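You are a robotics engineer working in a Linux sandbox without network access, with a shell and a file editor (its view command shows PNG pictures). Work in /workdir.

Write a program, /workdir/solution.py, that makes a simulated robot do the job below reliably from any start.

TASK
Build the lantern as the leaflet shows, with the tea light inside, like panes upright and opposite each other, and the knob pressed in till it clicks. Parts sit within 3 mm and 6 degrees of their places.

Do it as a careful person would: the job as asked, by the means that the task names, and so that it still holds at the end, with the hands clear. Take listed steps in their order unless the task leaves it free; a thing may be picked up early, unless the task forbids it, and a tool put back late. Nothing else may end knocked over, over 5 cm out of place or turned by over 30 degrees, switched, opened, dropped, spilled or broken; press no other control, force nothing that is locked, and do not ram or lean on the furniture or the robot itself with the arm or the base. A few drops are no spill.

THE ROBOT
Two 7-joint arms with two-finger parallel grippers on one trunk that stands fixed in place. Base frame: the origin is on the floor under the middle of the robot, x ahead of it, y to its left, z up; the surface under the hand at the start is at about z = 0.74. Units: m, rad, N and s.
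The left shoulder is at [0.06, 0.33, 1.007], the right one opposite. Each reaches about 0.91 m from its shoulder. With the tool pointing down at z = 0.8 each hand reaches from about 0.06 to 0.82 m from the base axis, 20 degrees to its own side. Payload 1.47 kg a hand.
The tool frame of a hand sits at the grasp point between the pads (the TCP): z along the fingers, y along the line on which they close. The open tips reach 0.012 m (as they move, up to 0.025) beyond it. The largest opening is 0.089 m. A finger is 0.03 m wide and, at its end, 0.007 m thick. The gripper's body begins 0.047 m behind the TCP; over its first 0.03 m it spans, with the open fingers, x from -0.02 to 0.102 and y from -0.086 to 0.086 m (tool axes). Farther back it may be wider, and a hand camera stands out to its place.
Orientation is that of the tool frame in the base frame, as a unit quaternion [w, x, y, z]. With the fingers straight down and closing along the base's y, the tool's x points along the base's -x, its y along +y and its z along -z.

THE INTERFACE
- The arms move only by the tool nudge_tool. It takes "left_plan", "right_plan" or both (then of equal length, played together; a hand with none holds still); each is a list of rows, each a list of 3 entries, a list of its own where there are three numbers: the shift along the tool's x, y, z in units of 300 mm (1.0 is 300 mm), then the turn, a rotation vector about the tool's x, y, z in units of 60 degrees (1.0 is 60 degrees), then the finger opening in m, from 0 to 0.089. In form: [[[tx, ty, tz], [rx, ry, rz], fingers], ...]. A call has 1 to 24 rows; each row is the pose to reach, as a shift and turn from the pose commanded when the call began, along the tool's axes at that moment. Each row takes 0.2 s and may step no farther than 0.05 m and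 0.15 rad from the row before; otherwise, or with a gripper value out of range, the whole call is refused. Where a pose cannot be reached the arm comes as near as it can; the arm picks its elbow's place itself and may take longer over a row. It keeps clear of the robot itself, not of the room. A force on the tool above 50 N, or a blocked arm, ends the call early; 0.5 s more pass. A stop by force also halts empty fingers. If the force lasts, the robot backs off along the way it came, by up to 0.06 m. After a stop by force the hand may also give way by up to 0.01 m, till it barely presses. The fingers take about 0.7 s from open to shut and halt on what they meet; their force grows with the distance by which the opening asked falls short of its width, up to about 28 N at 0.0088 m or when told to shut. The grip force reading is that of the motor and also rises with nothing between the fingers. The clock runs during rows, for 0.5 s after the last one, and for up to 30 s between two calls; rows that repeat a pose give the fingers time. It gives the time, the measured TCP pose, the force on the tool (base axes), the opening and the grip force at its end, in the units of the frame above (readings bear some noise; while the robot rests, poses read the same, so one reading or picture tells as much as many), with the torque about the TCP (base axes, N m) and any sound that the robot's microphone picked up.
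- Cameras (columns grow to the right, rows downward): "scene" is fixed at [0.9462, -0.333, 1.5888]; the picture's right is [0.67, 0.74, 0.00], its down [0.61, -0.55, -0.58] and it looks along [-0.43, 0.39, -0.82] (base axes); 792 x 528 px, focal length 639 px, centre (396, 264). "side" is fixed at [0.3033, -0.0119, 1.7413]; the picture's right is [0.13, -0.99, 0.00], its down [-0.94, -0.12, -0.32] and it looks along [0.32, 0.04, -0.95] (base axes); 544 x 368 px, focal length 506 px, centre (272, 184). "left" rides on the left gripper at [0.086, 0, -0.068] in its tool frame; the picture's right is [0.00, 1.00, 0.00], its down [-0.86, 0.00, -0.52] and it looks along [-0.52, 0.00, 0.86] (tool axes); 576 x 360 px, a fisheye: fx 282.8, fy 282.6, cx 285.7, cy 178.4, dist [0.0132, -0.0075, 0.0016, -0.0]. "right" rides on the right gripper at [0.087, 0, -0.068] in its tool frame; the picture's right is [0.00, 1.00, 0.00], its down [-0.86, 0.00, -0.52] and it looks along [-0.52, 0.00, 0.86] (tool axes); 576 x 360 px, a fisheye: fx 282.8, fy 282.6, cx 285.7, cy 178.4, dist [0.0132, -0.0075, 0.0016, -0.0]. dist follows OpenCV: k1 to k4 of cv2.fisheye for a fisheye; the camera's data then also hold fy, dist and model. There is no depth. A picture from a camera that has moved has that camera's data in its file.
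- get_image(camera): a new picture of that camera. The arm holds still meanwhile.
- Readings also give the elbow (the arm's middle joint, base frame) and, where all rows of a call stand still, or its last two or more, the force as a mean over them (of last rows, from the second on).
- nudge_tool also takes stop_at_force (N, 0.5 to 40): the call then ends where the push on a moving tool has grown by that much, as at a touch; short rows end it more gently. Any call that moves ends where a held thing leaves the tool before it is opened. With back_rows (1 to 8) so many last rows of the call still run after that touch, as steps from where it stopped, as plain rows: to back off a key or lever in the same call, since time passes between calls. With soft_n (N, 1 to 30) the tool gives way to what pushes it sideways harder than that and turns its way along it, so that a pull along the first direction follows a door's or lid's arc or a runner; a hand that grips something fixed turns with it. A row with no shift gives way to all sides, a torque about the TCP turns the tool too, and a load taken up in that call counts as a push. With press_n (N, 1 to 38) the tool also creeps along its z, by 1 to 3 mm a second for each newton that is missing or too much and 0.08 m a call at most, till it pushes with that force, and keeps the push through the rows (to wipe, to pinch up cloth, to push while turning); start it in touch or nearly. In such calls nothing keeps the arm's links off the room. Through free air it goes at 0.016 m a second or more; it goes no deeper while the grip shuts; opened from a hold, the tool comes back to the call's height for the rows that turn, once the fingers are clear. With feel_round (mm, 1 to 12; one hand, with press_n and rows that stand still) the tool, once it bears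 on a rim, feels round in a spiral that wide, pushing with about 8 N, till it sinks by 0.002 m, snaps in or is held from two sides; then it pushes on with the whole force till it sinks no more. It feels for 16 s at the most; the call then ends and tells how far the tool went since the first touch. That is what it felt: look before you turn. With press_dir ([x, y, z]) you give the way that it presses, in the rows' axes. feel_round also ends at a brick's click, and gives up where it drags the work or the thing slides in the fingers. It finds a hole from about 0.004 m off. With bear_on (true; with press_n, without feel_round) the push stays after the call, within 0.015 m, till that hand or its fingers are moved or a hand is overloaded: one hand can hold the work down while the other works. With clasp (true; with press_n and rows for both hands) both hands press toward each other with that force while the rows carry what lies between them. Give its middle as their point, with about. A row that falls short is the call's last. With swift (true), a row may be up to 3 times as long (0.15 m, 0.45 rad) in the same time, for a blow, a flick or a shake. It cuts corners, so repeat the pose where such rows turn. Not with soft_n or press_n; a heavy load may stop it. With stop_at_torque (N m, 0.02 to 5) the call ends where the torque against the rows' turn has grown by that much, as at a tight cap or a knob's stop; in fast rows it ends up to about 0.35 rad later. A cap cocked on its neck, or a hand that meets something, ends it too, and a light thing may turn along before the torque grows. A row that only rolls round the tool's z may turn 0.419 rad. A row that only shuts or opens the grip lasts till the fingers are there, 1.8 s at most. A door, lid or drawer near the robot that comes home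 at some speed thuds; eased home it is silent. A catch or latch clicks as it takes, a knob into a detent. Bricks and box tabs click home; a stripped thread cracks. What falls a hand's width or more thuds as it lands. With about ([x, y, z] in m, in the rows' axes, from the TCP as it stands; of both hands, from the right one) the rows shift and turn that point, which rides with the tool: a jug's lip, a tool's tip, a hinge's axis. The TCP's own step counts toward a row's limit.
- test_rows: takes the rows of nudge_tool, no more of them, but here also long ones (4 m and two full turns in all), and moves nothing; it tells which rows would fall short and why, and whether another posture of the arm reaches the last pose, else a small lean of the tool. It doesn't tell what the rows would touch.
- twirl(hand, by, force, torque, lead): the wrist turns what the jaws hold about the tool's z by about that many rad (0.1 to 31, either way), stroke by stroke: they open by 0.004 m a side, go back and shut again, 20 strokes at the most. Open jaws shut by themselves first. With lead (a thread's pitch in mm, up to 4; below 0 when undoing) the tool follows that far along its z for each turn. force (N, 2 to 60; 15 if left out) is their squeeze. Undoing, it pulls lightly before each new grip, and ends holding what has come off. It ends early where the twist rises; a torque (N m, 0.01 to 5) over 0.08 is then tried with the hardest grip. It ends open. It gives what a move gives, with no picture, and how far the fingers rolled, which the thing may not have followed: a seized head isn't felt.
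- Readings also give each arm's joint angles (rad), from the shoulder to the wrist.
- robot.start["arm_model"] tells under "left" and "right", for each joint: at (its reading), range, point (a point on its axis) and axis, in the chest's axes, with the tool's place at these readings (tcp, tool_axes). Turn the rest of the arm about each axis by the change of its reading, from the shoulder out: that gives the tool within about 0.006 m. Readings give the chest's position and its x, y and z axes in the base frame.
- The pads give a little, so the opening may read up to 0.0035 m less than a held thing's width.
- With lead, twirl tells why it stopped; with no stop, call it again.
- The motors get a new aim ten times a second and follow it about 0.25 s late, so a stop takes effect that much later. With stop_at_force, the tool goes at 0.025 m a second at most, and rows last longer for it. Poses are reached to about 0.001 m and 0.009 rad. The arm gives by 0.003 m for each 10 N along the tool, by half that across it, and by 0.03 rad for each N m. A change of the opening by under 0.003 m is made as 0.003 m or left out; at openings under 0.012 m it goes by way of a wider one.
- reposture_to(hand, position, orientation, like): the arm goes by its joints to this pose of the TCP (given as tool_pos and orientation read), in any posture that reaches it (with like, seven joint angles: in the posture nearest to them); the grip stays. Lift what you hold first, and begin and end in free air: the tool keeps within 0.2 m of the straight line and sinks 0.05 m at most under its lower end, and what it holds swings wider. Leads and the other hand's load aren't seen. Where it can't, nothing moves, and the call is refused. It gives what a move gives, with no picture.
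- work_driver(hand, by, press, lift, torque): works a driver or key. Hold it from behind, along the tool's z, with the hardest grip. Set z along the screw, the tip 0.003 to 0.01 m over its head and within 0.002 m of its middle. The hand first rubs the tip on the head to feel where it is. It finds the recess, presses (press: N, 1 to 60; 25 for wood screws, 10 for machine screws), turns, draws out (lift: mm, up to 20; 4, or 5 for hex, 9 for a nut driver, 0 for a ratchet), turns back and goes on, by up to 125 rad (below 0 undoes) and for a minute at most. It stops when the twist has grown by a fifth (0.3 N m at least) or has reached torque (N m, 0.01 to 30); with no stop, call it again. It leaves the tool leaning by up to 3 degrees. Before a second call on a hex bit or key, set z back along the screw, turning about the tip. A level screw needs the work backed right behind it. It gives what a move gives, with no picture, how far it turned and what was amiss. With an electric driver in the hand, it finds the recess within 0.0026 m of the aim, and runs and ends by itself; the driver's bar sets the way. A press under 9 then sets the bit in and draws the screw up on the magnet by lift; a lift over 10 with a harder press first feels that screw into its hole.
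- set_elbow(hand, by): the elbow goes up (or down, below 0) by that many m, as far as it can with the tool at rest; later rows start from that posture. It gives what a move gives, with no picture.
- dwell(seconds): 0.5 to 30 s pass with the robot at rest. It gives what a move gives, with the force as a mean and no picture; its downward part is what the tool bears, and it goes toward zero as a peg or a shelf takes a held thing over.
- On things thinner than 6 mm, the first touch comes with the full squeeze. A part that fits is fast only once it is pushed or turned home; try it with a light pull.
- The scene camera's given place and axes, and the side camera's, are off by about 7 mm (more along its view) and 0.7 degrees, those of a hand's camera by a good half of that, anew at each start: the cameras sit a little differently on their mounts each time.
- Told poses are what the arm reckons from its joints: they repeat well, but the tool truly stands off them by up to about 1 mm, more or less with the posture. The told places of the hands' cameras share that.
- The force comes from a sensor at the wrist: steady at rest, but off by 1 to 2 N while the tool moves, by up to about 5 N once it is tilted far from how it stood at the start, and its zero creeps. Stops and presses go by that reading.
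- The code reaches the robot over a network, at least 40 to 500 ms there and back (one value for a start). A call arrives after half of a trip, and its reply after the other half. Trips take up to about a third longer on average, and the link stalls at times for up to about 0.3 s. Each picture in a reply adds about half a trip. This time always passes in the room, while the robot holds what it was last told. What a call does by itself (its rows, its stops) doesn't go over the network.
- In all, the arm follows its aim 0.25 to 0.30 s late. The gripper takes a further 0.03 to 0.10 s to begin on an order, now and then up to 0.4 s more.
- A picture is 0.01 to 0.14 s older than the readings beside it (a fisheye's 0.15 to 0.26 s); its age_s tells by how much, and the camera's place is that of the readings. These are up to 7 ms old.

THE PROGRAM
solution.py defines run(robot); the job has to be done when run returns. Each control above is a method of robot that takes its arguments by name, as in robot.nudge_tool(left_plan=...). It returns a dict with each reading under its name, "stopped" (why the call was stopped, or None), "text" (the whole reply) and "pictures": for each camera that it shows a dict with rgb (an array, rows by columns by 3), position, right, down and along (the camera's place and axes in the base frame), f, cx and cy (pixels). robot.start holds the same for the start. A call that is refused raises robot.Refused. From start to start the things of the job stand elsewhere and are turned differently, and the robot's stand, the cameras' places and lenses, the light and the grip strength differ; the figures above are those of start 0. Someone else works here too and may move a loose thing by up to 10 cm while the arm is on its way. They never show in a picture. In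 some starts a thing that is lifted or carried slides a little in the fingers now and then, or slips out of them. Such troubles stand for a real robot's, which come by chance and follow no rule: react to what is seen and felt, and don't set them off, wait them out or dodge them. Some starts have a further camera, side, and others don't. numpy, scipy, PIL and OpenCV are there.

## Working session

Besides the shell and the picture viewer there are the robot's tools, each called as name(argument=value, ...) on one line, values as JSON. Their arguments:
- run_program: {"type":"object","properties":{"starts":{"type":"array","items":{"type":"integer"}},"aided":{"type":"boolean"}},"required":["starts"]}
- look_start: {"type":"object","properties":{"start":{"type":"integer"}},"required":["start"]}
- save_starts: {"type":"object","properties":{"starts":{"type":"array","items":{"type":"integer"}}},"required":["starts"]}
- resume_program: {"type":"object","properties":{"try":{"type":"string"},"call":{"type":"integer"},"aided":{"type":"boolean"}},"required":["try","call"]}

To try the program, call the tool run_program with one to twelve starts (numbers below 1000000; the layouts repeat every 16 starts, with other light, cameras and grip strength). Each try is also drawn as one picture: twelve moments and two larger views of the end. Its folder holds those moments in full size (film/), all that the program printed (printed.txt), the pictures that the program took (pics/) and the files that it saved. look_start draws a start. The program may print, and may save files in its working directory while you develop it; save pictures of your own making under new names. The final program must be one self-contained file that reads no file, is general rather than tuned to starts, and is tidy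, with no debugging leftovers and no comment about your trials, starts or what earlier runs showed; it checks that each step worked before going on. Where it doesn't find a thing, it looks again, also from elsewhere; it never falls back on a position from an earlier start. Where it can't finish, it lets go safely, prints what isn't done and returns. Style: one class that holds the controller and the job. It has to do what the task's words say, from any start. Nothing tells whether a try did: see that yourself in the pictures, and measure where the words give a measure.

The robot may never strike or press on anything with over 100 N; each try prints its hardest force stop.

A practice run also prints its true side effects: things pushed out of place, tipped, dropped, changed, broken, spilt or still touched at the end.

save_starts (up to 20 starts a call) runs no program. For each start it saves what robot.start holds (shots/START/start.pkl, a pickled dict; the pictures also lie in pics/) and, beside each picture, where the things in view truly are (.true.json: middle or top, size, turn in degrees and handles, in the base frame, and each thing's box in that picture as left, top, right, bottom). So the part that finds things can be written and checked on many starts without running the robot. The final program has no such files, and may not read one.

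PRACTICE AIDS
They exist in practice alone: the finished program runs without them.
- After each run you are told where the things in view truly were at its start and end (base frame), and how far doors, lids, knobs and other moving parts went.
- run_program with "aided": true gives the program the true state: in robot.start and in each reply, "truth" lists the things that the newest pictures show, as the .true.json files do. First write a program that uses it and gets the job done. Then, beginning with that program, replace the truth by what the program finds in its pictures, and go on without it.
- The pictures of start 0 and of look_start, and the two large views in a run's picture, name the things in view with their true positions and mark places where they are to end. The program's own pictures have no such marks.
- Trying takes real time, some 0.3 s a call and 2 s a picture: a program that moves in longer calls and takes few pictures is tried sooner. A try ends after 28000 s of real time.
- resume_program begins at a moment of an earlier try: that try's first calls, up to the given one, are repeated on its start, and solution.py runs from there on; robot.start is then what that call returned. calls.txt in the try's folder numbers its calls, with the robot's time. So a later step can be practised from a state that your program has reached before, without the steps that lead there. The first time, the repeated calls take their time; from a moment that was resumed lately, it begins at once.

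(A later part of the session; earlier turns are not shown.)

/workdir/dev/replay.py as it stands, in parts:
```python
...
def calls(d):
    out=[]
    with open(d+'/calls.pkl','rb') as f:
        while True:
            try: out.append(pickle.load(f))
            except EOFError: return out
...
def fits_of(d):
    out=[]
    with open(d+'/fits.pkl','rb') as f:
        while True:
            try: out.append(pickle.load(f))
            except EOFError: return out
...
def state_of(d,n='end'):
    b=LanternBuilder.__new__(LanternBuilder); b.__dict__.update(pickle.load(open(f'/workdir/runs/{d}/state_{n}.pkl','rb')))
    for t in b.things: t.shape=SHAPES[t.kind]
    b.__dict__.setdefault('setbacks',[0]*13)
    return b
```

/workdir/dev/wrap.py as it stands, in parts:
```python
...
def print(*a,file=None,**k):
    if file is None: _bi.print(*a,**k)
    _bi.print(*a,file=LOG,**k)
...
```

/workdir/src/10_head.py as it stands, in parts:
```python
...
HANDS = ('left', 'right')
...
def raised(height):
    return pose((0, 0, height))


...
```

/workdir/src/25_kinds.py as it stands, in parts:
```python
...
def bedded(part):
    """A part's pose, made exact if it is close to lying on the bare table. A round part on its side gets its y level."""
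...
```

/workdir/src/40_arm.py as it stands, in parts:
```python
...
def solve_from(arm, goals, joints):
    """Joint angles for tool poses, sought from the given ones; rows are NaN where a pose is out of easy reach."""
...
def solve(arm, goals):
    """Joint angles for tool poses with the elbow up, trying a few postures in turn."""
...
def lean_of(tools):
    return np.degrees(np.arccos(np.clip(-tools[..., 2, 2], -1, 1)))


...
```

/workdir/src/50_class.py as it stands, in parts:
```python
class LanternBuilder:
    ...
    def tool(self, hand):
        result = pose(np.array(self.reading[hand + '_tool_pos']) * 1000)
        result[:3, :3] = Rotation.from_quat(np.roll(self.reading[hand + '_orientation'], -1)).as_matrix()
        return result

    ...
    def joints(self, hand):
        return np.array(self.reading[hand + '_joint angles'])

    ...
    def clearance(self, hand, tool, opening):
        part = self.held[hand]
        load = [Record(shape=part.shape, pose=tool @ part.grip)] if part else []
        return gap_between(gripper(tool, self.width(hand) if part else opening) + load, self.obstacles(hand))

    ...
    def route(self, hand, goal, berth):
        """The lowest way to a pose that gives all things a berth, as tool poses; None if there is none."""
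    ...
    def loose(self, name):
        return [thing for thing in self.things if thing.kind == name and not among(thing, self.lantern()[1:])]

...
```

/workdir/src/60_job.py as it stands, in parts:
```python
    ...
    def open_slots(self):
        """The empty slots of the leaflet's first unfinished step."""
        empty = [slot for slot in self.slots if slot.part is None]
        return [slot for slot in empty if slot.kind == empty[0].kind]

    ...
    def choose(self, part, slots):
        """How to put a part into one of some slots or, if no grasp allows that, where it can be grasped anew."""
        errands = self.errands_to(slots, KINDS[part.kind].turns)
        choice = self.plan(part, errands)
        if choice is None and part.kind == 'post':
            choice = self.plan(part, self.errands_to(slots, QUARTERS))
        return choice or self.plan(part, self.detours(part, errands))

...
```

```bash
cd /workdir; grep -n "Setback" runs/022_start7[01]/log.txt runs/022_start6[78]/log.txt runs/021_*/log.txt | cut -c1-150 | head -40; cat src/40_arm.py | sed -n 60,120p; cat src/10_head.py | sed -n 1,179p
```

```text
runs/022_start70/log.txt:151:Setback: the tea light is not where it was seen.
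runs/022_start70/log.txt:833:Setback: the knob could not be grasped as it lay.
runs/022_start70/log.txt:915:Setback: the knob could not be grasped as it lay.
runs/022_start70/log.txt:996:Setback: the knob could not be grasped as it lay.
runs/022_start70/log.txt:1075:Setback: the knob could not be grasped as it lay.
runs/022_start70/log.txt:1156:Setback: the knob could not be grasped as it lay.
runs/022_start71/log.txt:202:Setback: the post is not where it was seen.
runs/021_start54/log.txt:737:Setback: the knob cannot be grasped.
runs/021_start54/log.txt:797:Setback: the knob cannot be grasped.
runs/021_start54/log.txt:857:Setback: the knob cannot be grasped.
runs/021_start54/log.txt:917:Setback: the knob cannot be grasped.
runs/021_start54/log.txt:977:Setback: the knob cannot be grasped.
runs/021_start54/log.txt:1037:Setback: the knob cannot be grasped.
runs/021_start54/log.txt:1097:Setback: the knob cannot be grasped.
runs/021_start54/log.txt:1157:Setback: the knob cannot be grasped.
runs/021_start57/log.txt:308:Setback: the post slipped out of the fingers.
runs/021_start57/log.txt:691:Setback: the frame slipped out of the fingers.
runs/021_start57/log.txt:867:Setback: the knob cannot be grasped.
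runs/021_start57/log.txt:928:Setback: the knob cannot be grasped.
runs/021_start57/log.txt:988:Setback: the knob cannot be grasped.
runs/021_start57/log.txt:1048:Setback: the knob cannot be grasped.
runs/021_start57/log.txt:1108:Setback: the knob cannot be grasped.
runs/021_start57/log.txt:1168:Setback: the knob cannot be grasped.
runs/021_start57/log.txt:1228:Setback: the knob cannot be grasped.
runs/021_start57/log.txt:1288:Setback: the knob cannot be grasped.
runs/021_start58/log.txt:765:Setback: the knob cannot be grasped.
runs/021_start58/log.txt:824:Setback: the knob cannot be grasped.
runs/021_start58/log.txt:883:Setback: the knob cannot be grasped.
runs/021_start58/log.txt:943:Setback: the knob cannot be grasped.
runs/021_start58/log.txt:1002:Setback: the knob cannot be grasped.
runs/021_start58/log.txt:1062:Setback: the knob cannot be grasped.
runs/021_start58/log.txt:1122:Setback: the knob cannot be grasped.
runs/021_start58/log.txt:1181:Setback: the knob cannot be grasped.
            tools, _, axes = forward(arm, joints)
            twist = Rotation.from_matrix(goals[todo, :3, :3] @ tools[:, :3, :3].transpose(0, 2, 1)).as_quat(True)
            joints[:, 6] = 2 * np.arctan2((twist[:, :3] * axes[:, 6]).sum(1), twist[:, 3])
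            result[todo] = solve_from(arm, goals[todo], joints)
    return result


def strain(joints):
    """The cost of postures: stretched, twisted or near the end of the wrist's turn."""
    return (25 * np.maximum(0, 0.95 - joints[..., 3]) + 5 * abs(joints[..., 2]) + 3 * abs(joints[..., 4])
            + 15 * np.maximum(0, abs(joints[..., 6]) - 2.5))


def downward(yaw, pitch=0, at=(0, 0, 0)):
    """A tool pose with the fingers down; at yaw 0 its camera is on the robot's side."""
    return yawed(yaw, at) @ pose(turn=(0, 180 + pitch, 0))


def lean_of(tools):
    return np.degrees(np.arccos(np.clip(-tools[..., 2, 2], -1, 1)))


def thinned(way, shift, turn):
    """Poses picked from a dense way, with steps up to the given sizes, and shorter ones near its ends."""
    left = np.cumsum(np.r_[0, norm(np.diff(way[::-1, :3, 3], axis=0), axis=1)])[::-1]
    picked = [way[0]]
    for before, tool, rest in zip(way, way[1:], left[1:]):
        longest = min(shift, 12 + 0.4 * min(rest, left[0] - rest))
        if norm((tool - picked[-1])[:3, 3]) > longest or norm(turn_of(inv(tool) @ picked[-1])) > turn:
            picked.append(before)
    return picked[1:] + [way[-1]]


def gap_between(pieces, obstacles, limit=30.0):
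    """The least distance from some things to the table and to other things."""
    gap = limit
    for piece in pieces:
        form, centre = piece.shape, moved(piece.pose, piece.shape.middle)
        if centre[2] - form.radius < TABLE + gap:
            gap = min(gap, (form.skin @ piece.pose[2, :3]).min() + piece.pose[2, 3] - TABLE)
        for other in obstacles:
            if norm(moved(other.pose, other.shape.middle) - centre) < form.radius + other.shape.radius + gap:
                points = moved(inv(piece.pose) @ other.pose, other.shape.skin)
                points = points[((points > form.low - limit) & (points < form.high + limit)).all(1)]
                gap = min(gap, distance(form, points).min()) if len(points) else gap
    return gap


def overreach(pieces):
    """How far things reach into the back of the table, where the leaflet and the boxes stand."""
    points = np.vstack([moved(piece.pose, piece.shape.skin[:150]) for piece in pieces])
    return max(0, (points[:, 0] - 770 - 0.35 * (points[:, 2] - TABLE))[points[:, 2] < TABLE + 290].max(initial=0))


"""Builds the wooden lantern with two arms, guided by the two hand cameras and by touch.

Lengths are in millimetres and angles in degrees (joints in radians); a pose is a 4 x 4 matrix.
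Every thing is modelled as a few coloured convex solids. The models serve to find things in
pictures, to measure them by their edges, and to keep the hands clear of them.
"""
import contextlib
import itertools
from types import SimpleNamespace as Record

import cv2
import numpy as np
from numpy.linalg import inv, norm
from scipy import ndimage
from scipy.spatial import ConvexHull
from scipy.spatial.transform import Rotation

HANDS = ('left', 'right')
TABLE = 740.0
ANY_WAY = (3, 3, 3, 8, 8, 8)
LIGHT, DARK, RED, GREEN, WHITE, BRASS, PLAIN, BLACK = range(8)


def other_hand(hand):
    return HANDS[hand == 'left']


def among(thing, things):
    return any(thing is other for other in things)


def pose(at=(0, 0, 0), turn=(0, 0, 0)):
    result = np.eye(4)
    result[:3, :3] = Rotation.from_rotvec(turn, degrees=True).as_matrix()
    result[:3, 3] = at
    return result


def yawed(angle, at=(0, 0, 0)):
    return pose(at, (0, 0, angle))


def raised(height):
    return pose((0, 0, height))


def moved(by, points):
    return np.asarray(points, float) @ by[:3, :3].T + by[:3, 3]


def turn_of(matrix):
    return Rotation.from_matrix(matrix[..., :3, :3]).as_rotvec(degrees=True)


def levelled(where, height):
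    return yawed(np.degrees(np.arctan2(where[1, 0], where[0, 0])), (*where[:2, 3], height))


def carry(things, goal):
    """Moves things as one, the first of them to a goal."""
    change = goal @ inv(things[0].pose)
    for thing in things:
        thing.pose = change @ thing.pose


def unit(vectors):
    return vectors / (norm(vectors, axis=-1, keepdims=True) + 1e-12)


def slab(width, depth, low, high, at=(0, 0), corner=0.0):
    """Vertices of a box, its upright edges cut back by corner."""
    return [(at[0] + sx * (width / 2 - a), at[1] + sy * (depth / 2 - b), z)
            for sx in (-1, 1) for sy in (-1, 1) for z in (low, high) for a, b in {(corner, 0), (0, corner)}]


def lathed(*rings, sides=20):
    """Vertices of a round body through rings of (radius, height)."""
    angles = np.arange(sides) * 2 * np.pi / sides
    return [(r * np.cos(a), r * np.sin(a), z) for r, z in rings for a in angles]


def shape(*solids):
    """Faces, edge samples and skin samples of solids given as (vertices, side colour, cap colour)."""
    faces, colours, edges, skin = [], [], [], []
    for vertices, side, cap in solids:
        hull = ConvexHull(vertices)
        _, first, face_of = np.unique(hull.equations.round(4) + 0.0, axis=0, return_index=True, return_inverse=True)
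        planes, face_of = hull.equations[first], face_of.ravel()
        colour = np.where(abs(planes[:, 2]) > 0.9, cap, side)
        faces.append(planes)
        colours.append(colour)
        for triangle, neighbours, face in zip(hull.points[hull.simplices], hull.neighbors, face_of):
            for k, other in enumerate(face_of[neighbours]):
                a, b = np.delete(triangle, k, 0)
                length = norm(b - a)
                if face < other and length > 1.2:
                    count, trim = int(length // 3) + 1, min(1.5, length / 3) / length
                    for share in trim + (np.arange(count) + 0.5) / count * (1 - 2 * trim):
                        edges.append([*(a + share * (b - a)), *unit(b - a), *planes[face, :3], *planes[other, :3],
                                      colour[face], colour[other]])
            steps = int(norm(triangle - np.roll(triangle, 1, 0), axis=1).max() // 5) + 1
            mix = np.array([(i, j, steps - i - j) for i in range(steps + 1) for j in range(steps + 1 - i)]) / steps
            skin.append(np.c_[mix @ triangle, np.tile([*planes[face, :3], colour[face]], (len(mix), 1))])
    most = max(map(len, faces))
    skin = np.vstack(skin)
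    result = Record(faces=np.array([np.resize(f, (most, 4)) for f in faces]), edges=np.array(edges),
                    colours=np.array([np.resize(c, most) for c in colours]),
                    low=skin[:, :3].min(0), high=skin[:, :3].max(0))
    result.middle, result.radius = (result.low + result.high) / 2, norm(result.high - result.low) / 2
    skin = skin[np.unique(np.c_[skin[:, :3] // 4, skin[:, 3:].round()], axis=0, return_index=True)[1]]
    skin = np.random.default_rng(0).permutation(skin[distance(result, skin[:, :3] + 0.3 * skin[:, 3:6]) > 0])
    result.skin, result.normals, result.tints = skin[:, :3], skin[:, 3:6], skin[:, 6].astype(int)
    result.probes = outline_probes(result)
    return result


def outline_probes(form):
    """Pairs of points just inside and outside a shape's edges: inner, outer, edge, two normals, colour, crease."""
    edges = form.edges.copy()
    swap = edges[:, 12] > edges[:, 13]
    edges[swap, 6:] = edges[swap][:, [9, 10, 11, 6, 7, 8, 13, 12]]
    points, first, second, crease = edges[:, :3], edges[:, 6:9], edges[:, 9:12], edges[:, 12:13] != edges[:, 13:]
    outward = unit(np.where(crease, second - first * (first * second).sum(1, keepdims=True), first + second))
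    inner, outer = points - 3.5 * outward, points + 4 * outward
    inner = np.where(distance(form, inner)[:, None] > 0.1, points - 2 * outward, inner)
    keep = (edges[:, 12] < PLAIN) & (distance(form, outer) > np.where(crease[:, 0], 0.5, 2))
    keep &= ~crease[:, 0] | (distance(form, inner + 0.3 * first) > 0)
    return np.random.default_rng(0).permutation(np.c_[inner, outer, points, first, second, edges[:, 12], crease][keep])[:120]


def distance(form, points):
    """How far points lie outside a shape, measured square to its faces; below zero inside."""
    heights = points @ form.faces.reshape(-1, 4)[:, :3].T + form.faces[..., 3].ravel()
    return heights.reshape(len(points), *form.faces.shape[:2]).max(2).min(1)


def cast(things, origin, rays):
    """Depth and colour of what rays from origin meet first; PLAIN where they meet no thing."""
    depth, colour = np.full(len(rays), np.inf), np.full(len(rays), PLAIN)
    for thing in things:
        form, start = thing.shape, moved(inv(thing.pose), origin)
        local = rays @ thing.pose[:3, :3]
        near = np.flatnonzero(norm(np.cross(local, form.middle - start), axis=1) < form.radius)
        if not len(near):
            continue
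        slope = (local[near] @ form.faces.reshape(-1, 4)[:, :3].T).reshape(len(near), *form.faces.shape[:2]) + 1e-12
        reach = -(form.faces[..., :3] @ start + form.faces[..., 3]) / slope
        entries = np.where(slope < 0, reach, -np.inf)
        enter = entries.max(2)
        enter[(enter > np.where(slope > 0, reach, np.inf).min(2)) | (enter < 0)] = np.inf
        rows, solid = np.arange(len(near)), enter.argmin(1)
        nearer = enter[rows, solid] < depth[near]
        depth[near[nearer]] = enter[rows, solid][nearer]
        colour[near[nearer]] = form.colours[solid, entries[rows, solid].argmax(1)][nearer]
    return depth, colour


def project(view, points):
    """Pixels of points in a fisheye view."""
    local = (points - view.pose[:3, 3]) @ view.pose[:3, :3]
    aside = np.hypot(local[..., 0], local[..., 1]) + 1e-9
    angle = np.arctan2(aside, local[..., 2])
    bent = angle * np.polyval(view.lens, np.minimum(angle, 1.4) ** 2)
    return local[..., :2] * (bent / aside)[..., None] * view.focal + view.centre


def rays_of(view, pixels):
    flat = (pixels - view.centre) / view.focal
    angle = bent = norm(flat, axis=-1) + 1e-9
    for _ in range(4):
        angle = bent / np.polyval(view.lens, angle ** 2)
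    return np.concatenate([flat * (np.sin(angle) / bent)[..., None], np.cos(angle)[..., None]], -1) @ view.pose[:3, :3].T


def sample(image, pixels):
    """Interpolated values of an image at a table of pixels."""
    return cv2.remap(image, pixels.astype(np.float32), None, cv2.INTER_CUBIC, borderMode=cv2.BORDER_REPLICATE)
```

```bash
cd /workdir; sed -n 120,175p runs/022_start70/log.txt | cut -c1-190; echo ......; sed -n 185,230p runs/022_start71/log.txt | cut -c1-190
```

```text
      fit roof v=11 q=0.80 at [ 483.89 -154.12  746.2 ] moved [-0.  0. -0.] turned [ 0.01 -0.   -0.  ] ERR [-0.19 -0.24  0.22] yaw -0.3 tilt 0.6/0
      fit green pane v=11 q=0.86 at [ 669.24 -313.73  744.23] moved [-0.01  0.08  0.03] turned [0.04 0.01 0.03] ERR [-0.41  0.59 -0.8 ] yaw -0.5 tilt 1.9/2
      fit green pane v=9 q=0.90 at [ 671.65 -364.24  744.66] moved [ 0.  0. -0.] turned [ 0.  0. -0.] ERR [-0.68  0.38 -0.36] yaw -0.1 tilt 1.7/2
      fit red pane v=12 q=0.85 at [ 665.96 -264.29  744.84] moved [ 0.    0.02 -0.  ] turned [ 0.    0.   -0.02] ERR [-0.83  0.45 -0.18] yaw -0.5 tilt 1.4/2
      fit red pane v=11 q=0.96 at [ 663.67 -215.17  745.19] moved [ 0. -0. -0.] turned [-0. -0.  0.] ERR [-0.68 -0.08  0.18] yaw -0.4 tilt 1.1/2
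      fit post v=14 q=0.92 at [665.19 115.28 756.01] moved [ 0. -0.  0.] turned [ 0. -0. -0.] ERR [-0.71  0.28  0.51] yaw -179.9 tilt 0.1/0
      fit post v=13 q=0.92 at [673.3   64.05 756.08] moved [ 0. -0.  0.] turned [-0. -0. -0.] ERR [-0.66 -0.08  0.58] yaw -91.5 tilt 0.2/0
      fit post v=13 q=0.96 at [681.31  13.08 755.73] moved [0. 0. 0.] turned [ 0. -0. -0.] ERR [-0.56  0.94  0.23] yaw -180.0 tilt 0.2/0
      fit post v=13 q=0.97 at [657.16 167.07 756.12] moved [ 0. -0. -0.] turned [ 0.   -0.01  0.01] ERR [ 0.09 -0.13  0.62] yaw -90.0 tilt 0.2/0
      fit base v=13 q=0.96 at [516.24   6.05 739.75] moved [ 0. -0. -0.] turned [-0. -0. -0.] ERR [-0.75  0.06 -0.22] yaw -0.0 tilt 0.1/0
      fit frame v=12 q=0.96 at [518.89 183.8  753.79] moved [-0. -0. -0.] turned [ 0.  0. -0.] ERR [-1.11 -0.2   0.29] yaw -0.3 tilt 0.1/0
< take_stock 25.2s [('frame', [519.0, 184.0, 754.0]), ('base', [516.0, 6.0, 740.0]), ('post', [657.0, 167.0, 756.0]), ('post', [681.0, 13.0, 756.0]), ('post', [673.0, 64.0, 756.0]), ('post',
< survey 32.3s 
> settle_base []
< settle_base 0.0s 
= state 44
> fetch ['tea light']
> examine ['tea light']
#45 t=145.2 nudge_tool left n=18 {} p=[668.1 264.2 862.1] w=88.8 F=[-0.3, -0.3, -0.3]  
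#46 pic left
#47 t=150.5 nudge_tool left n=17 {} p=[652.  284.3 862.5] w=88.8 F=[-0.4, -0.5, -0.1]  
#48 pic left
      fit tea light v=2 q=0.90 at [648.57 264.55 739.59] moved [ 0.34 -0.56  0.76] turned [-0.16  0.05 -0.53] ERR [ 0.03 -0.42  0.33] yaw -16.7 tilt 1.3/0
< examine 1.1s 
> plan ['tea light']
< plan 0.9s ('left', 1, 38, 300, 0, 0, 0)
> take ['tea light']
#49 t=159.1 nudge_tool left n=24 {} p=[648.7 330.1 837.7] w=56.0 F=[-0.2, 0.4, 0.1]  
#50 t=162.3 nudge_tool left n=12 {} p=[649.  264.6 813.5] w=56.0 F=[-0.2, -0.2, 0.0]  
#51 pic left
      fit tea light v=1 q=0.00 at [649.07 264.72 740.01] moved [0.04 0.14 0.01] turned [ 0. -0. -0.] ERR [-74.93  11.72   0.76] yaw -17.7 tilt 0.0/0
Setback: the tea light is not where it was seen.
> survey []
#52 t=168.8 nudge_tool left n=24 {} p=[ 420.1  532.1 1031.5] w=56.0 F=[-0.2, -0.3, 0.0]  
#53 t=171.2 nudge_tool left n=7 {} p=[ 370.6  539.9 1060.4] w=56.0 F=[-0.4, -0.1, 0.1]  
#54 t=175.1 nudge_tool left n=14 {} p=[ 662.9  345.6 1036.4] w=88.8 F=[-0.8, -0.1, 0.1]  
#55 pic left
#56 t=179.6 nudge_tool left n=14 {} p=[547.5 302.2 953.3] w=88.8 F=[-0.5, 0.0, 0.3]  
#57 pic left
#58 t=186.2 nudge_tool left n=24 {} p=[664.  233.1 976.1] w=88.8 F=[-0.7, -0.4, 0.2]  
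#59 t=188.5 nudge_tool left n=7 {} p=[674.6 219.6 972.7] w=88.8 F=[-0.6, -0.2, 0.0]  
#60 pic left
#61 t=192.2 nudge_tool left n=11 {} p=[594.8 171.9 952.5] w=88.8 F=[-0.6, 0.2, 0.0]  
#62 pic left
#63 t=198.7 nudge_tool left n=24 {} p=[668.8 397.4 993.4] w=88.8 F=[-0.8, -0.6, 0.2]  
#64 t=200.5 nudge_tool left n=5 {} p=[ 674.9  413.8 1007.2] w=88.8 F=[-0.7, -0.5, 0.0]  
#65 pic left
> find_lantern []
      fit base v=5 q=0.85 at [516.79   4.64 739.34] moved [ 0.55 -1.41 -0.41] turned [-0.06  0.09  0.02] ERR [-0.19 -1.34 -0.63] yaw 0.0 tilt 0.2/0
< find_lantern 0.1s 
      fit frame v=5 q=0.97 at [519.47 183.16 753.84] moved [ 0.58 -0.65  0.05] turned [-0.2   0.15  0.17] ERR [-0.52 -0.83  0.34] yaw -0.1 tilt 0.2/0
      fit post v=5 q=0.95 at [657.3  166.29 755.86] moved [ 0.14 -0.78 -0.26] turned [-0.13  0.17  0.5 ] ERR [ 0.38 -0.79  0.36] yaw -89.5 tilt 0.1/0
      fit post v=5 q=0.90 at [665.43 115.02 756.18] moved [ 0.23 -0.26  0.17] turned [-0.03  0.07 -0.36] ERR [-0.41  0.04  0.68] yaw 179.7 tilt 0.2/0
      fit tea light v=5 q=0.01 at [648.13 265.4  739.99] moved [-0.9   0.82 -0.01] turned [-0.    0.    0.24] ERR [-75.87  12.4    0.74] yaw -17.4 tilt 0.0/0
      fit post block v=5 q=0.79 at [673.22  63.65 741.08] moved [ 0.2  -0.54  1.33] turned [ 0.15 -0.49 -0.07] ERR [-0.65 -0.37  1.08] yaw 0.1 tilt 1.0/0
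> take_stock []
......
< put 1.2s 
= state 67
> fetch ['post']
> examine ['post']
#68 t=186.0 nudge_tool right n=16 {} p=[ 370.2 -540.1 1060.2] w=88.8 F=[0.5, 0.8, 0.2]  
#69 t=189.4 nudge_tool left n=11 {} p=[697.8 104.3 911.1] w=88.8 F=[-0.5, -0.1, 0.2]  
#70 pic left
#71 t=194.0 nudge_tool left n=16 {} p=[682.1 152.6 948.7] w=88.8 F=[-0.1, 0.0, 0.2]  
#72 pic left
      fit post v=2 q=0.93 at [720.03 121.47 754.3 ] moved [-0.36 -0.17 -1.72] turned [-0.08  0.24 -0.72] ERR [ 0.07  0.35 -1.2 ] yaw -179.1 tilt 0.1/0
< examine 0.9s 
> plan ['post']
< plan 1.7s ('left', 4, 18, 0, 0, 0, 0)
> take ['post']
#73 t=201.0 nudge_tool left n=20 {} p=[719.9 121.4 894. ] w=34.0 F=[-0.2, -0.3, 0.2]  
#74 pic left
      fit post v=1 q=0.24 at [719.55 121.62 754.31] moved [-0.48  0.16  0.01] turned [ 0.02 -0.04 -0.38] ERR [-0.45  0.49 -1.19] yaw 0.5 tilt 0.1/0
Setback: the post is not where it was seen.
> survey []
#75 t=202.9 nudge_tool left n=3 {} p=[719.9 121.5 893.9] w=42.0 F=[-0.2, -0.3, 0.1]  
#76 t=205.3 nudge_tool left n=8 {} p=[719.8 120.7 943.8] w=42.0 F=[-0.2, 0.0, 0.1]  
#77 t=210.1 nudge_tool left n=20 {} p=[ 371.3  540.3 1062. ] w=42.0 F=[-0.3, 0.0, 0.1]  
#78 t=214.3 nudge_tool left n=16 {} p=[ 695.4  271.3 1008.6] w=88.8 F=[0.5, 0.2, 0.0]  
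#79 pic left
#80 t=219.3 nudge_tool left n=18 {} p=[724.1 121.3 978.6] w=88.8 F=[-0.1, 0.0, 0.1]  
#81 pic left
#82 t=224.2 nudge_tool left n=18 {} p=[639.1  52.8 953.5] w=88.8 F=[-0.5, 0.3, 0.2]  
#83 pic left
#84 t=227.4 nudge_tool left n=9 {} p=[613.  121.9 952.3] w=88.8 F=[-0.5, -0.1, 0.2]  
#85 pic left
#86 t=233.5 nudge_tool left n=24 {} p=[ 738.2  115.4 1046.8] w=88.8 F=[-0.1, -0.2, 0.4]  
#87 pic left
> find_lantern []
      fit base+ v=5 q=0.88 at [553.09 -28.04 739.46] moved [-0.4   0.33 -0.09] turned [-0.13 -0.06  0.06] ERR [-0.9  -0.01 -0.51] yaw 0.1 tilt 0.2/0
< find_lantern 0.2s 
      fit frame v=5 q=0.97 at [535.13 203.72 753.17] moved [-0.24 -0.15  0.08] turned [0.05 0.24 0.08] ERR [-0.86  0.73 -0.33] yaw -0.4 tilt 0.2/0
      fit post v=5 q=0.93 at [702.53 276.56 755.07] moved [-0.06 -0.54  0.16] turned [-0.22 -0.12 -0.15] ERR [-0.55  0.56 -0.43] yaw -89.8 tilt 0.1/0
      fit post v=5 q=0.84 at [720.17 121.8  755.33] moved [0.14 0.33 1.02] turned [ 0.01 -0.22 -1.15] ERR [ 0.01  0.67 -0.17] yaw -0.2 tilt 0.2/0
      fit post v=5 q=0.94 at [714.25 173.36 755.45] moved [-0.26  0.76 -0.98] turned [ 0.17 -0.02  2.24] ERR [-0.88  0.2  -0.05] yaw -88.5 tilt 0.2/0
      fit post v=5 q=0.96 at [708.36 225.17 755.41] moved [-0.2   0.16 -0.4 ] turned [ 0.2  -0.08 -0.25] ERR [-0.76 -0.   -0.09] yaw 179.9 tilt 0.2/0
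      fit knob v=5 q=0.77 at [567.1  332.8  743.69] moved [-0.53  0.07 -0.15] turned [ 1.33 -1.36 -1.24] ERR [-1.41  0.42 -0.62] yaw -25.4 tilt 72.6/79
      fit post block v=5 q=0.80 at [713.59 172.49 741.41] moved [-1.25 -0.45  1.71] turned [-0.14  0.26 -0.23] ERR [-1.61 -0.54  1.41] yaw 0.4 tilt 1.5/0
> take_stock []
< take_stock 2.0s [('base', [553.0, -28.0, 739.0]), ('red pane', [663.0, -260.0, 745.0]), ('red pane', [659.0, -310.0, 745.0]), ('green pane', [652.0, -411.0, 746.0]), ('green pane', [655.0,
< survey 4.6s 
= state 87
```

```bash
cd /workdir; grep -n "no clear way" -B22 runs/023_start66/log.txt | cut -c1-170 | grep -v " pic " | head -70; ls runs/023_start66/
```

```text
264-#116 t=300.1 nudge_tool left n=6 {} p=[622.2   2.4 844.7] w=35.6 F=[0.1, -0.2, -0.1]  
267-      fit base+ v=1 q=0.95 at [623.12   3.07 740.2 ] moved [ 0.86 -0.35  0.2 ] turned [ 0.1  -0.02 -0.28] ERR [ 0.11 -0.95  0.23] yaw -0.9 tilt 0.1/0
268-      fit base+ v=1 q=0.88 at [622.15   2.45 738.73] moved [-0.96 -0.61 -1.48] turned [-0.19 -0.09 -0.2 ] ERR [-0.86 -1.53 -1.25] yaw -1.1 tilt 0.1/0
269-      fit roof v=2 q=0.96 at [623.73   2.75 760.57] moved [ 1.24 -0.69 -0.41] turned [ 0.01  0.37 -0.23] ERR [-0.19 -0.24 -0.4 ] yaw 0.3 tilt 0.3/0
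270-placed roof 0.96 [ 0.6 -0.3 -0.6]
271-< put 1.6s 
272-= state 118
273-> fetch ['knob']
274-> examine ['knob']
275-#119 t=306.8 nudge_tool right n=24 {} p=[ 437.8 -337.1 1019.6] w=88.7 F=[-0.5, 0.4, 0.0]  
276-#120 t=311.0 nudge_tool right n=18 {} p=[ 370.9 -540.1 1059. ] w=88.7 F=[0.0, 0.2, -0.1]  
277-#121 t=314.9 nudge_tool left n=14 {} p=[539.8 213.7 851.8] w=88.7 F=[0.2, 0.0, -0.1]  
279-#123 t=320.2 nudge_tool left n=20 {} p=[530.5 197.5 850.2] w=88.7 F=[0.0, -0.1, -0.1]  
281-      fit knob v=2 q=0.89 at [542.95 201.64 745.4 ] moved [-0.13  0.08  0.86] turned [-1.26  1.08 -0.35] ERR [-0.69  0.16  0.06] yaw 30.3 tilt 79.4/79
282-< examine 1.4s 
283-> plan ['knob']
284-< plan 1.5s ('left', 53, 18, 330, 0, 1, 80)
285-> take ['knob']
286:Setback: the left hand has no clear way.
--
305-      fit post v=5 q=0.91 at [653.8  327.23 754.26] moved [-0.24 -0.35  0.01] turned [-0.01  0.01  0.52] ERR [-0.16  0.32 -1.24] yaw -90.2 tilt 0.1/0
306-      fit tea light v=5 q=0.92 at [471.78 458.81 738.49] moved [-0.1  -0.27 -0.16] turned [ 0.39  0.05 -1.24] ERR [-0.03  0.   -0.76] yaw 17.6 tilt 0.7/0
307-      fit post v=5 q=0.96 at [641.01 276.84 754.5 ] moved [-0.22 -0.25  0.32] turned [ 0.03  0.01 -1.12] ERR [ 0.04 -0.09 -1.  ] yaw -0.7 tilt 0.1/0
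308-      fit red pane v=3 q=0.92 at [ 555.07 -142.08  744.05] moved [1.07 1.59 0.31] turned [ 0.35 -0.08  0.7 ] ERR [ 0.53  1.21 -0.98] yaw 0.1 tilt 2.0/2
309-      fit knob v=5 q=0.90 at [543.31 201.71 744.47] moved [ 0.36  0.07 -0.93] turned [ 2.58 -1.85  0.94] ERR [-0.54  0.18 -0.36] yaw -38.0 tilt 76.0/79
310-      fit post block v=5 q=0.80 at [640.51 277.12 739.  ] moved [ 0.71 -0.22 -2.13] turned [-1.52 -1.02 -0.12] ERR [-0.23  0.04 -1.  ] yaw -0.1 tilt 1.9/0
311-> take_stock []
312-< take_stock 1.9s [('base', [623.0, 3.0, 740.0]), ('green pane', [610.0, -286.0, 745.0]), ('pane block', [582.0, -213.0, 740.0]), ('frame rest', [446.0, 289.0, 739.0]
313-< survey 4.4s 
314-= state 137
315-> fetch ['knob']
316-> examine ['knob']
317-#138 t=368.9 nudge_tool left n=24 {} p=[540.5 214.2 852.2] w=88.7 F=[0.1, -0.2, -0.1]  
318-#139 t=369.7 nudge_tool left n=1 {} p=[540.4 214.3 852.3] w=88.7 F=[0.0, -0.2, 0.0]  
320-#141 t=375.6 nudge_tool left n=23 {} p=[526.4 203.1 850.2] w=88.7 F=[0.2, 0.0, -0.3]  
322-      fit knob v=2 q=0.89 at [543.42 201.68 745.33] moved [ 0.46  0.03 -0.07] turned [-1.93 -0.96  0.36] ERR [-0.32  0.27 -0.21] yaw -42.6 tilt 80.6/79
323-< examine 0.9s 
324-> plan ['knob']
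325-< plan 1.6s ('left', 59, 18, 30, 0, 1, 80)
326-> take ['knob']
327:Setback: the left hand has no clear way.
calls.pkl
calls.txt
film
film.png
fits.pkl
log.txt
pics
printed.txt
solution.py
state_118.pkl
state_137.pkl
state_155.pkl
state_192.pkl
state_202.pkl
state_47.pkl
state_84.pkl
state_92.pkl
state_end.pkl
```

```bash
cd /workdir; cat dev/replay.py; sed -n 1,60p src/40_arm.py
```

```text
from t_common import *
def calls(d):
    out=[]
    with open(d+'/calls.pkl','rb') as f:
        while True:
            try: out.append(pickle.load(f))
            except EOFError: return out
class Fake:
    Refused=ValueError
    def __init__(s,start): s.start=start
    def get_image(s,camera): return s.pic
def views_of(d,mount=None,only=None):
    C=calls(d); fk=Fake(C[0][2]); b=LanternBuilder(fk); V={}
    if mount: b.mount=mount
    for n,(name,kw,r) in enumerate(C):
        if isinstance(r,str): continue
        if name=='get_image':
            if only is not None and n not in only: continue
            fk.pic=r; v=b.look(kw['camera']); v.rgb=r['pictures'][kw['camera']]['rgb']; v.n=n; v.truth=r.get('truth'); v.tool=b.tool(kw['camera']); V[n]=v
        elif 'left_tool_pos' in r: b.reading=r
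    return b,V
def truth_of(s):
    import json
    T=[]
    for f in glob.glob(f'/workdir/shots/{s%16}/pics/*.true.json'):
        j=json.load(open(f)); T+= j if isinstance(j,list) else j.get('things',j.get('truth'))
    return from_truth(T)
def calibrated(d,only=None):
    C=calls(d); N=[n for n,c in enumerate(C) if c[0]=='get_image'][:20]
    fx=d+'/mount.pkl'
    if not os.path.exists(fx):
        b,V=views_of(d,only=N[10:]); T=from_truth([t for v in V.values() for t in v.truth or []]) or truth_of(int(d.split('start')[-1])); base=[t for t in T if t.kind=='base'][0]; m={}
        for h in HANDS:
            m[h]=np.eye(4); fit([base],[],[v for v in V.values() if v.hand==h],(8,8,0.3,0.1,0.1,4),(14,9,5,3,2,2),mount=m[h])
        pickle.dump(m,open(fx,'wb'))
    return views_of(d,pickle.load(open(fx,'rb')),only)
def fits_of(d):
    out=[]
    with open(d+'/fits.pkl','rb') as f:
        while True:
            try: out.append(pickle.load(f))
            except EOFError: return out
def scene_of(d,F,V=None):
    V=V or views_of(d,only=[n for n,_ in F['views']])[1]; vs=[]
    for n,p in F['views']: v=Record(**vars(V[n])); v.pose=p; vs.append(v)
    mk=lambda k,p:Record(kind=k,shape=SHAPES[k],pose=p)
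    return [mk(k,p) for k,p in zip(F['kinds'],F['before'])],[mk(k,p) for k,p in F['scenery']],vs
def fitpic(v,group,scenery,sc=4,r=300,cls=False):
    im=cv2.resize(classpic(v) if cls else (255*(v.rgb[:,:,::-1]/255.)**0.7).astype(np.uint8),None,fx=sc,fy=sc,interpolation=cv2.INTER_CUBIC)
    for t in group:
        P,N,Cc=expected_edges(v,t,group+scenery)
        if len(P)<2: continue
        px=project(v,P); off,lk,_=trace_edges(v,px,N,Cc,4)
        for u,n,o,l in zip(px,N,off,lk):
            f=lambda x:tuple(np.round((x+0.5)*sc-0.5).astype(int).tolist())
            if l>0.3: cv2.line(im,f(u),f(u+o*n),(0,255,255),1)
            cv2.circle(im,f(u),2,(255,255,0) if l>0.3 else (255,0,255),-1)
    c=project(v,moved(group[0].pose,group[0].shape.middle))*sc
    return cv2.getRectSubPix(im,(2*r,2*r),tuple(map(float,c)))
def state_of(d,n='end'):
    b=LanternBuilder.__new__(LanternBuilder); b.__dict__.update(pickle.load(open(f'/workdir/runs/{d}/state_{n}.pkl','rb')))
    for t in b.things: t.shape=SHAPES[t.kind]
    b.__dict__.setdefault('setbacks',[0]*13)
    return b
def arm_of(start, hand):
    """The arm's kinematic chain in the base frame."""
    model, chest = start['arm_model'][hand], pose(np.array(start['chest position']) * 1000)
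    chest[:3, :3] = np.array(start['chest axes']).T
    tool = pose(np.array(model['tcp']) * 1000)
    tool[:3, :3] = Rotation.from_matrix(np.array(model['tool_axes']).T).as_matrix()
    return Record(at=np.array(model['at']), limits=np.array(model['range']), tool=chest @ tool,
                  points=moved(chest, np.array(model['point']) * 1000), axes=unit(np.array(model['axis']) @ chest[:3, :3].T))


def forward(arm, joints):
    """Tool poses, joint places and joint axes for rows of joint angles."""
    turn, shift, points, axes = np.tile(np.eye(3), (len(joints), 1, 1)), 0, [], []
    for k in range(7):
        points.append(turn @ arm.points[k] + shift)
        axes.append(turn @ arm.axes[k])
        cross, angle = np.cross(np.eye(3), arm.axes[k]), (joints[:, k] - arm.at[k])[:, None, None]
        turn = turn @ (np.eye(3) + np.sin(angle) * cross + (1 - np.cos(angle)) * (cross @ cross))
        shift = points[-1] - turn @ arm.points[k]
    tools = np.tile(np.eye(4), (len(joints), 1, 1))
    tools[:, :3, :3], tools[:, :3, 3] = turn @ arm.tool[:3, :3], turn @ arm.tool[:3, 3] + shift
    return tools, np.stack(points, 1), np.stack(axes, 1)


def limbs(arm, joints):
    """For rows of joint angles: balls (x, y, z, radius) that fill the arm, the hand and its camera."""
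    tools, points, axes = forward(arm, joints)
    knots = np.stack([points[:, 0], points[:, 2], points[:, 3], points[:, 4] + 342 * axes[:, 4], points[:, 4],
                      points[:, 6] + 97 * axes[:, 6], points[:, 6], tools[:, :3] @ (0, 0, -90, 1),
                      tools[:, :3] @ (86, 0, -75, 1), tools[:, :3, 3]], 1)
    radii = np.broadcast_to(np.array([85, 85, 85, 75, 75, 70, 55, 55, 35, 25])[:, None], (len(joints), 10, 1))
    return ndimage.zoom(np.concatenate([knots, radii], 2), (1, 4.6, 1), order=1)


def solve_from(arm, goals, joints):
    """Joint angles for tool poses, sought from the given ones; rows are NaN where a pose is out of easy reach."""
    joints, ease = joints.copy(), np.array([1, 1, 0.05, 1, 0.6, 1, 1])
    for _ in range(22):
        tools, points, axes = forward(arm, joints)
        miss = np.c_[(goals - tools)[:, :3, 3] / 300,
                     np.radians(turn_of(goals[:, :3, :3] @ tools[:, :3, :3].transpose(0, 2, 1)))]
        rates = np.concatenate([np.cross(axes, tools[:, None, :3, 3] - points) / 300, axes], 2) * ease[:, None]
        step = ease * (rates @ np.linalg.solve(rates.transpose(0, 2, 1) @ rates + 3e-4 * np.eye(6), miss[..., None]))[..., 0]
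        joints += step / np.maximum(1, abs(step).max(1, keepdims=True) / 0.4)
        joints[:, 3] = np.maximum(joints[:, 3], 0.5)
    good = (norm(miss, axis=1) < 0.003) & (joints[:, 3] > 0.62)
    good &= ((joints > arm.limits[:, 0] + 0.12) & (joints < arm.limits[:, 1] - 0.12)).all(1)
    return np.where(good[:, None], joints, np.nan)


def solve(arm, goals):
    """Joint angles for tool poses with the elbow up, trying a few postures in turn."""
    result = np.full((len(goals), 7), np.nan)
    outward = goals[:, :3, 3] - 200 * goals[:, :3, 2] - arm.points[0]
    for swivel, wrist in ((0, 0), (0, 1.1), (0, -1.1), (0.6, 0), (-0.6, 0)):
        todo = np.flatnonzero(np.isnan(result[:, 0]) & (norm(outward, axis=1) < 790))
        if len(todo):
            joints = np.tile([0, 0.3, swivel, 1.7, wrist, 1.0, 0], (len(todo), 1))
            joints[:, 0] = np.arctan2(outward[todo, 1], outward[todo, 0]) * np.sign(arm.axes[0, 2]) - swivel
            tools, _, axes = forward(arm, joints)
```

```bash
cd /workdir/dev; cat > t8.py <<'E'
from replay import *
b=state_of('023_start66',118); C=calls('/workdir/runs/023_start66')
b.reading=C[123][2]; b.aim={h:b.tool(h) for h in HANDS}
k=b.loose('knob')[0]; F=[f for f in fits_of('/workdir/runs/023_start66') if f['n']==124][-1]; k.pose=F['after'][0]; k.pose=bedded(k)
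ch=b.choose(k,b.open_slots()); h=ch.hand; print(h,ch.cost,ch.grasp.width,lean_of(ch.grasp.start@ch.grasp.tool))
b.jaws[h]=ch.grasp.opening
goal=ch.grasp.start@ch.grasp.tool@raised(-40); print(goal.round(1))
print('clear at goal',b.clearance(h,goal,89),b.clearance(h,goal,ch.grasp.opening),'start',b.clearance(h,b.tool(h),89))
for berth in (25,10): print(berth,b.route(h,goal,berth) is not None)
for z in range(0,120,10): print(z,round(b.clearance(h,raised(z)@goal,89),1),round(b.clearance(h,raised(z)@goal,32),1))
arm=b.arms[h]; print(b.joints(h),solve(arm,goal[None]),solve_from(arm,goal[None],b.joints(h)[None]))
E
python t8.py
```

```text
left 53.221827879140896 18 0.9999966633468758
[[  0.3   1.    0.  547.6]
 [  1.   -0.3   0.  218.7]
 [  0.    0.   -1.  806.5]
 [  0.    0.    0.    1. ]]
clear at goal 6.134750017813843 7.586944299073316 start 30.0
25 False
10 False
0 6.1 7.6
10 6.2 7.6
20 6.2 8.3
30 9.5 13.0
40 9.6 21.0
50 9.6 29.0
60 14.3 30.0
70 15.0 30.0
80 15.3 30.0
90 20.0 30.0
100 27.4 30.0
110 30.0 30.0
[-0.32  0.2   0.67  2.24 -0.55  0.69 -1.69] [[ 0.23  0.33 -0.    2.11 -0.03  0.69  1.55]] [[nan nan nan nan nan nan nan]]
```

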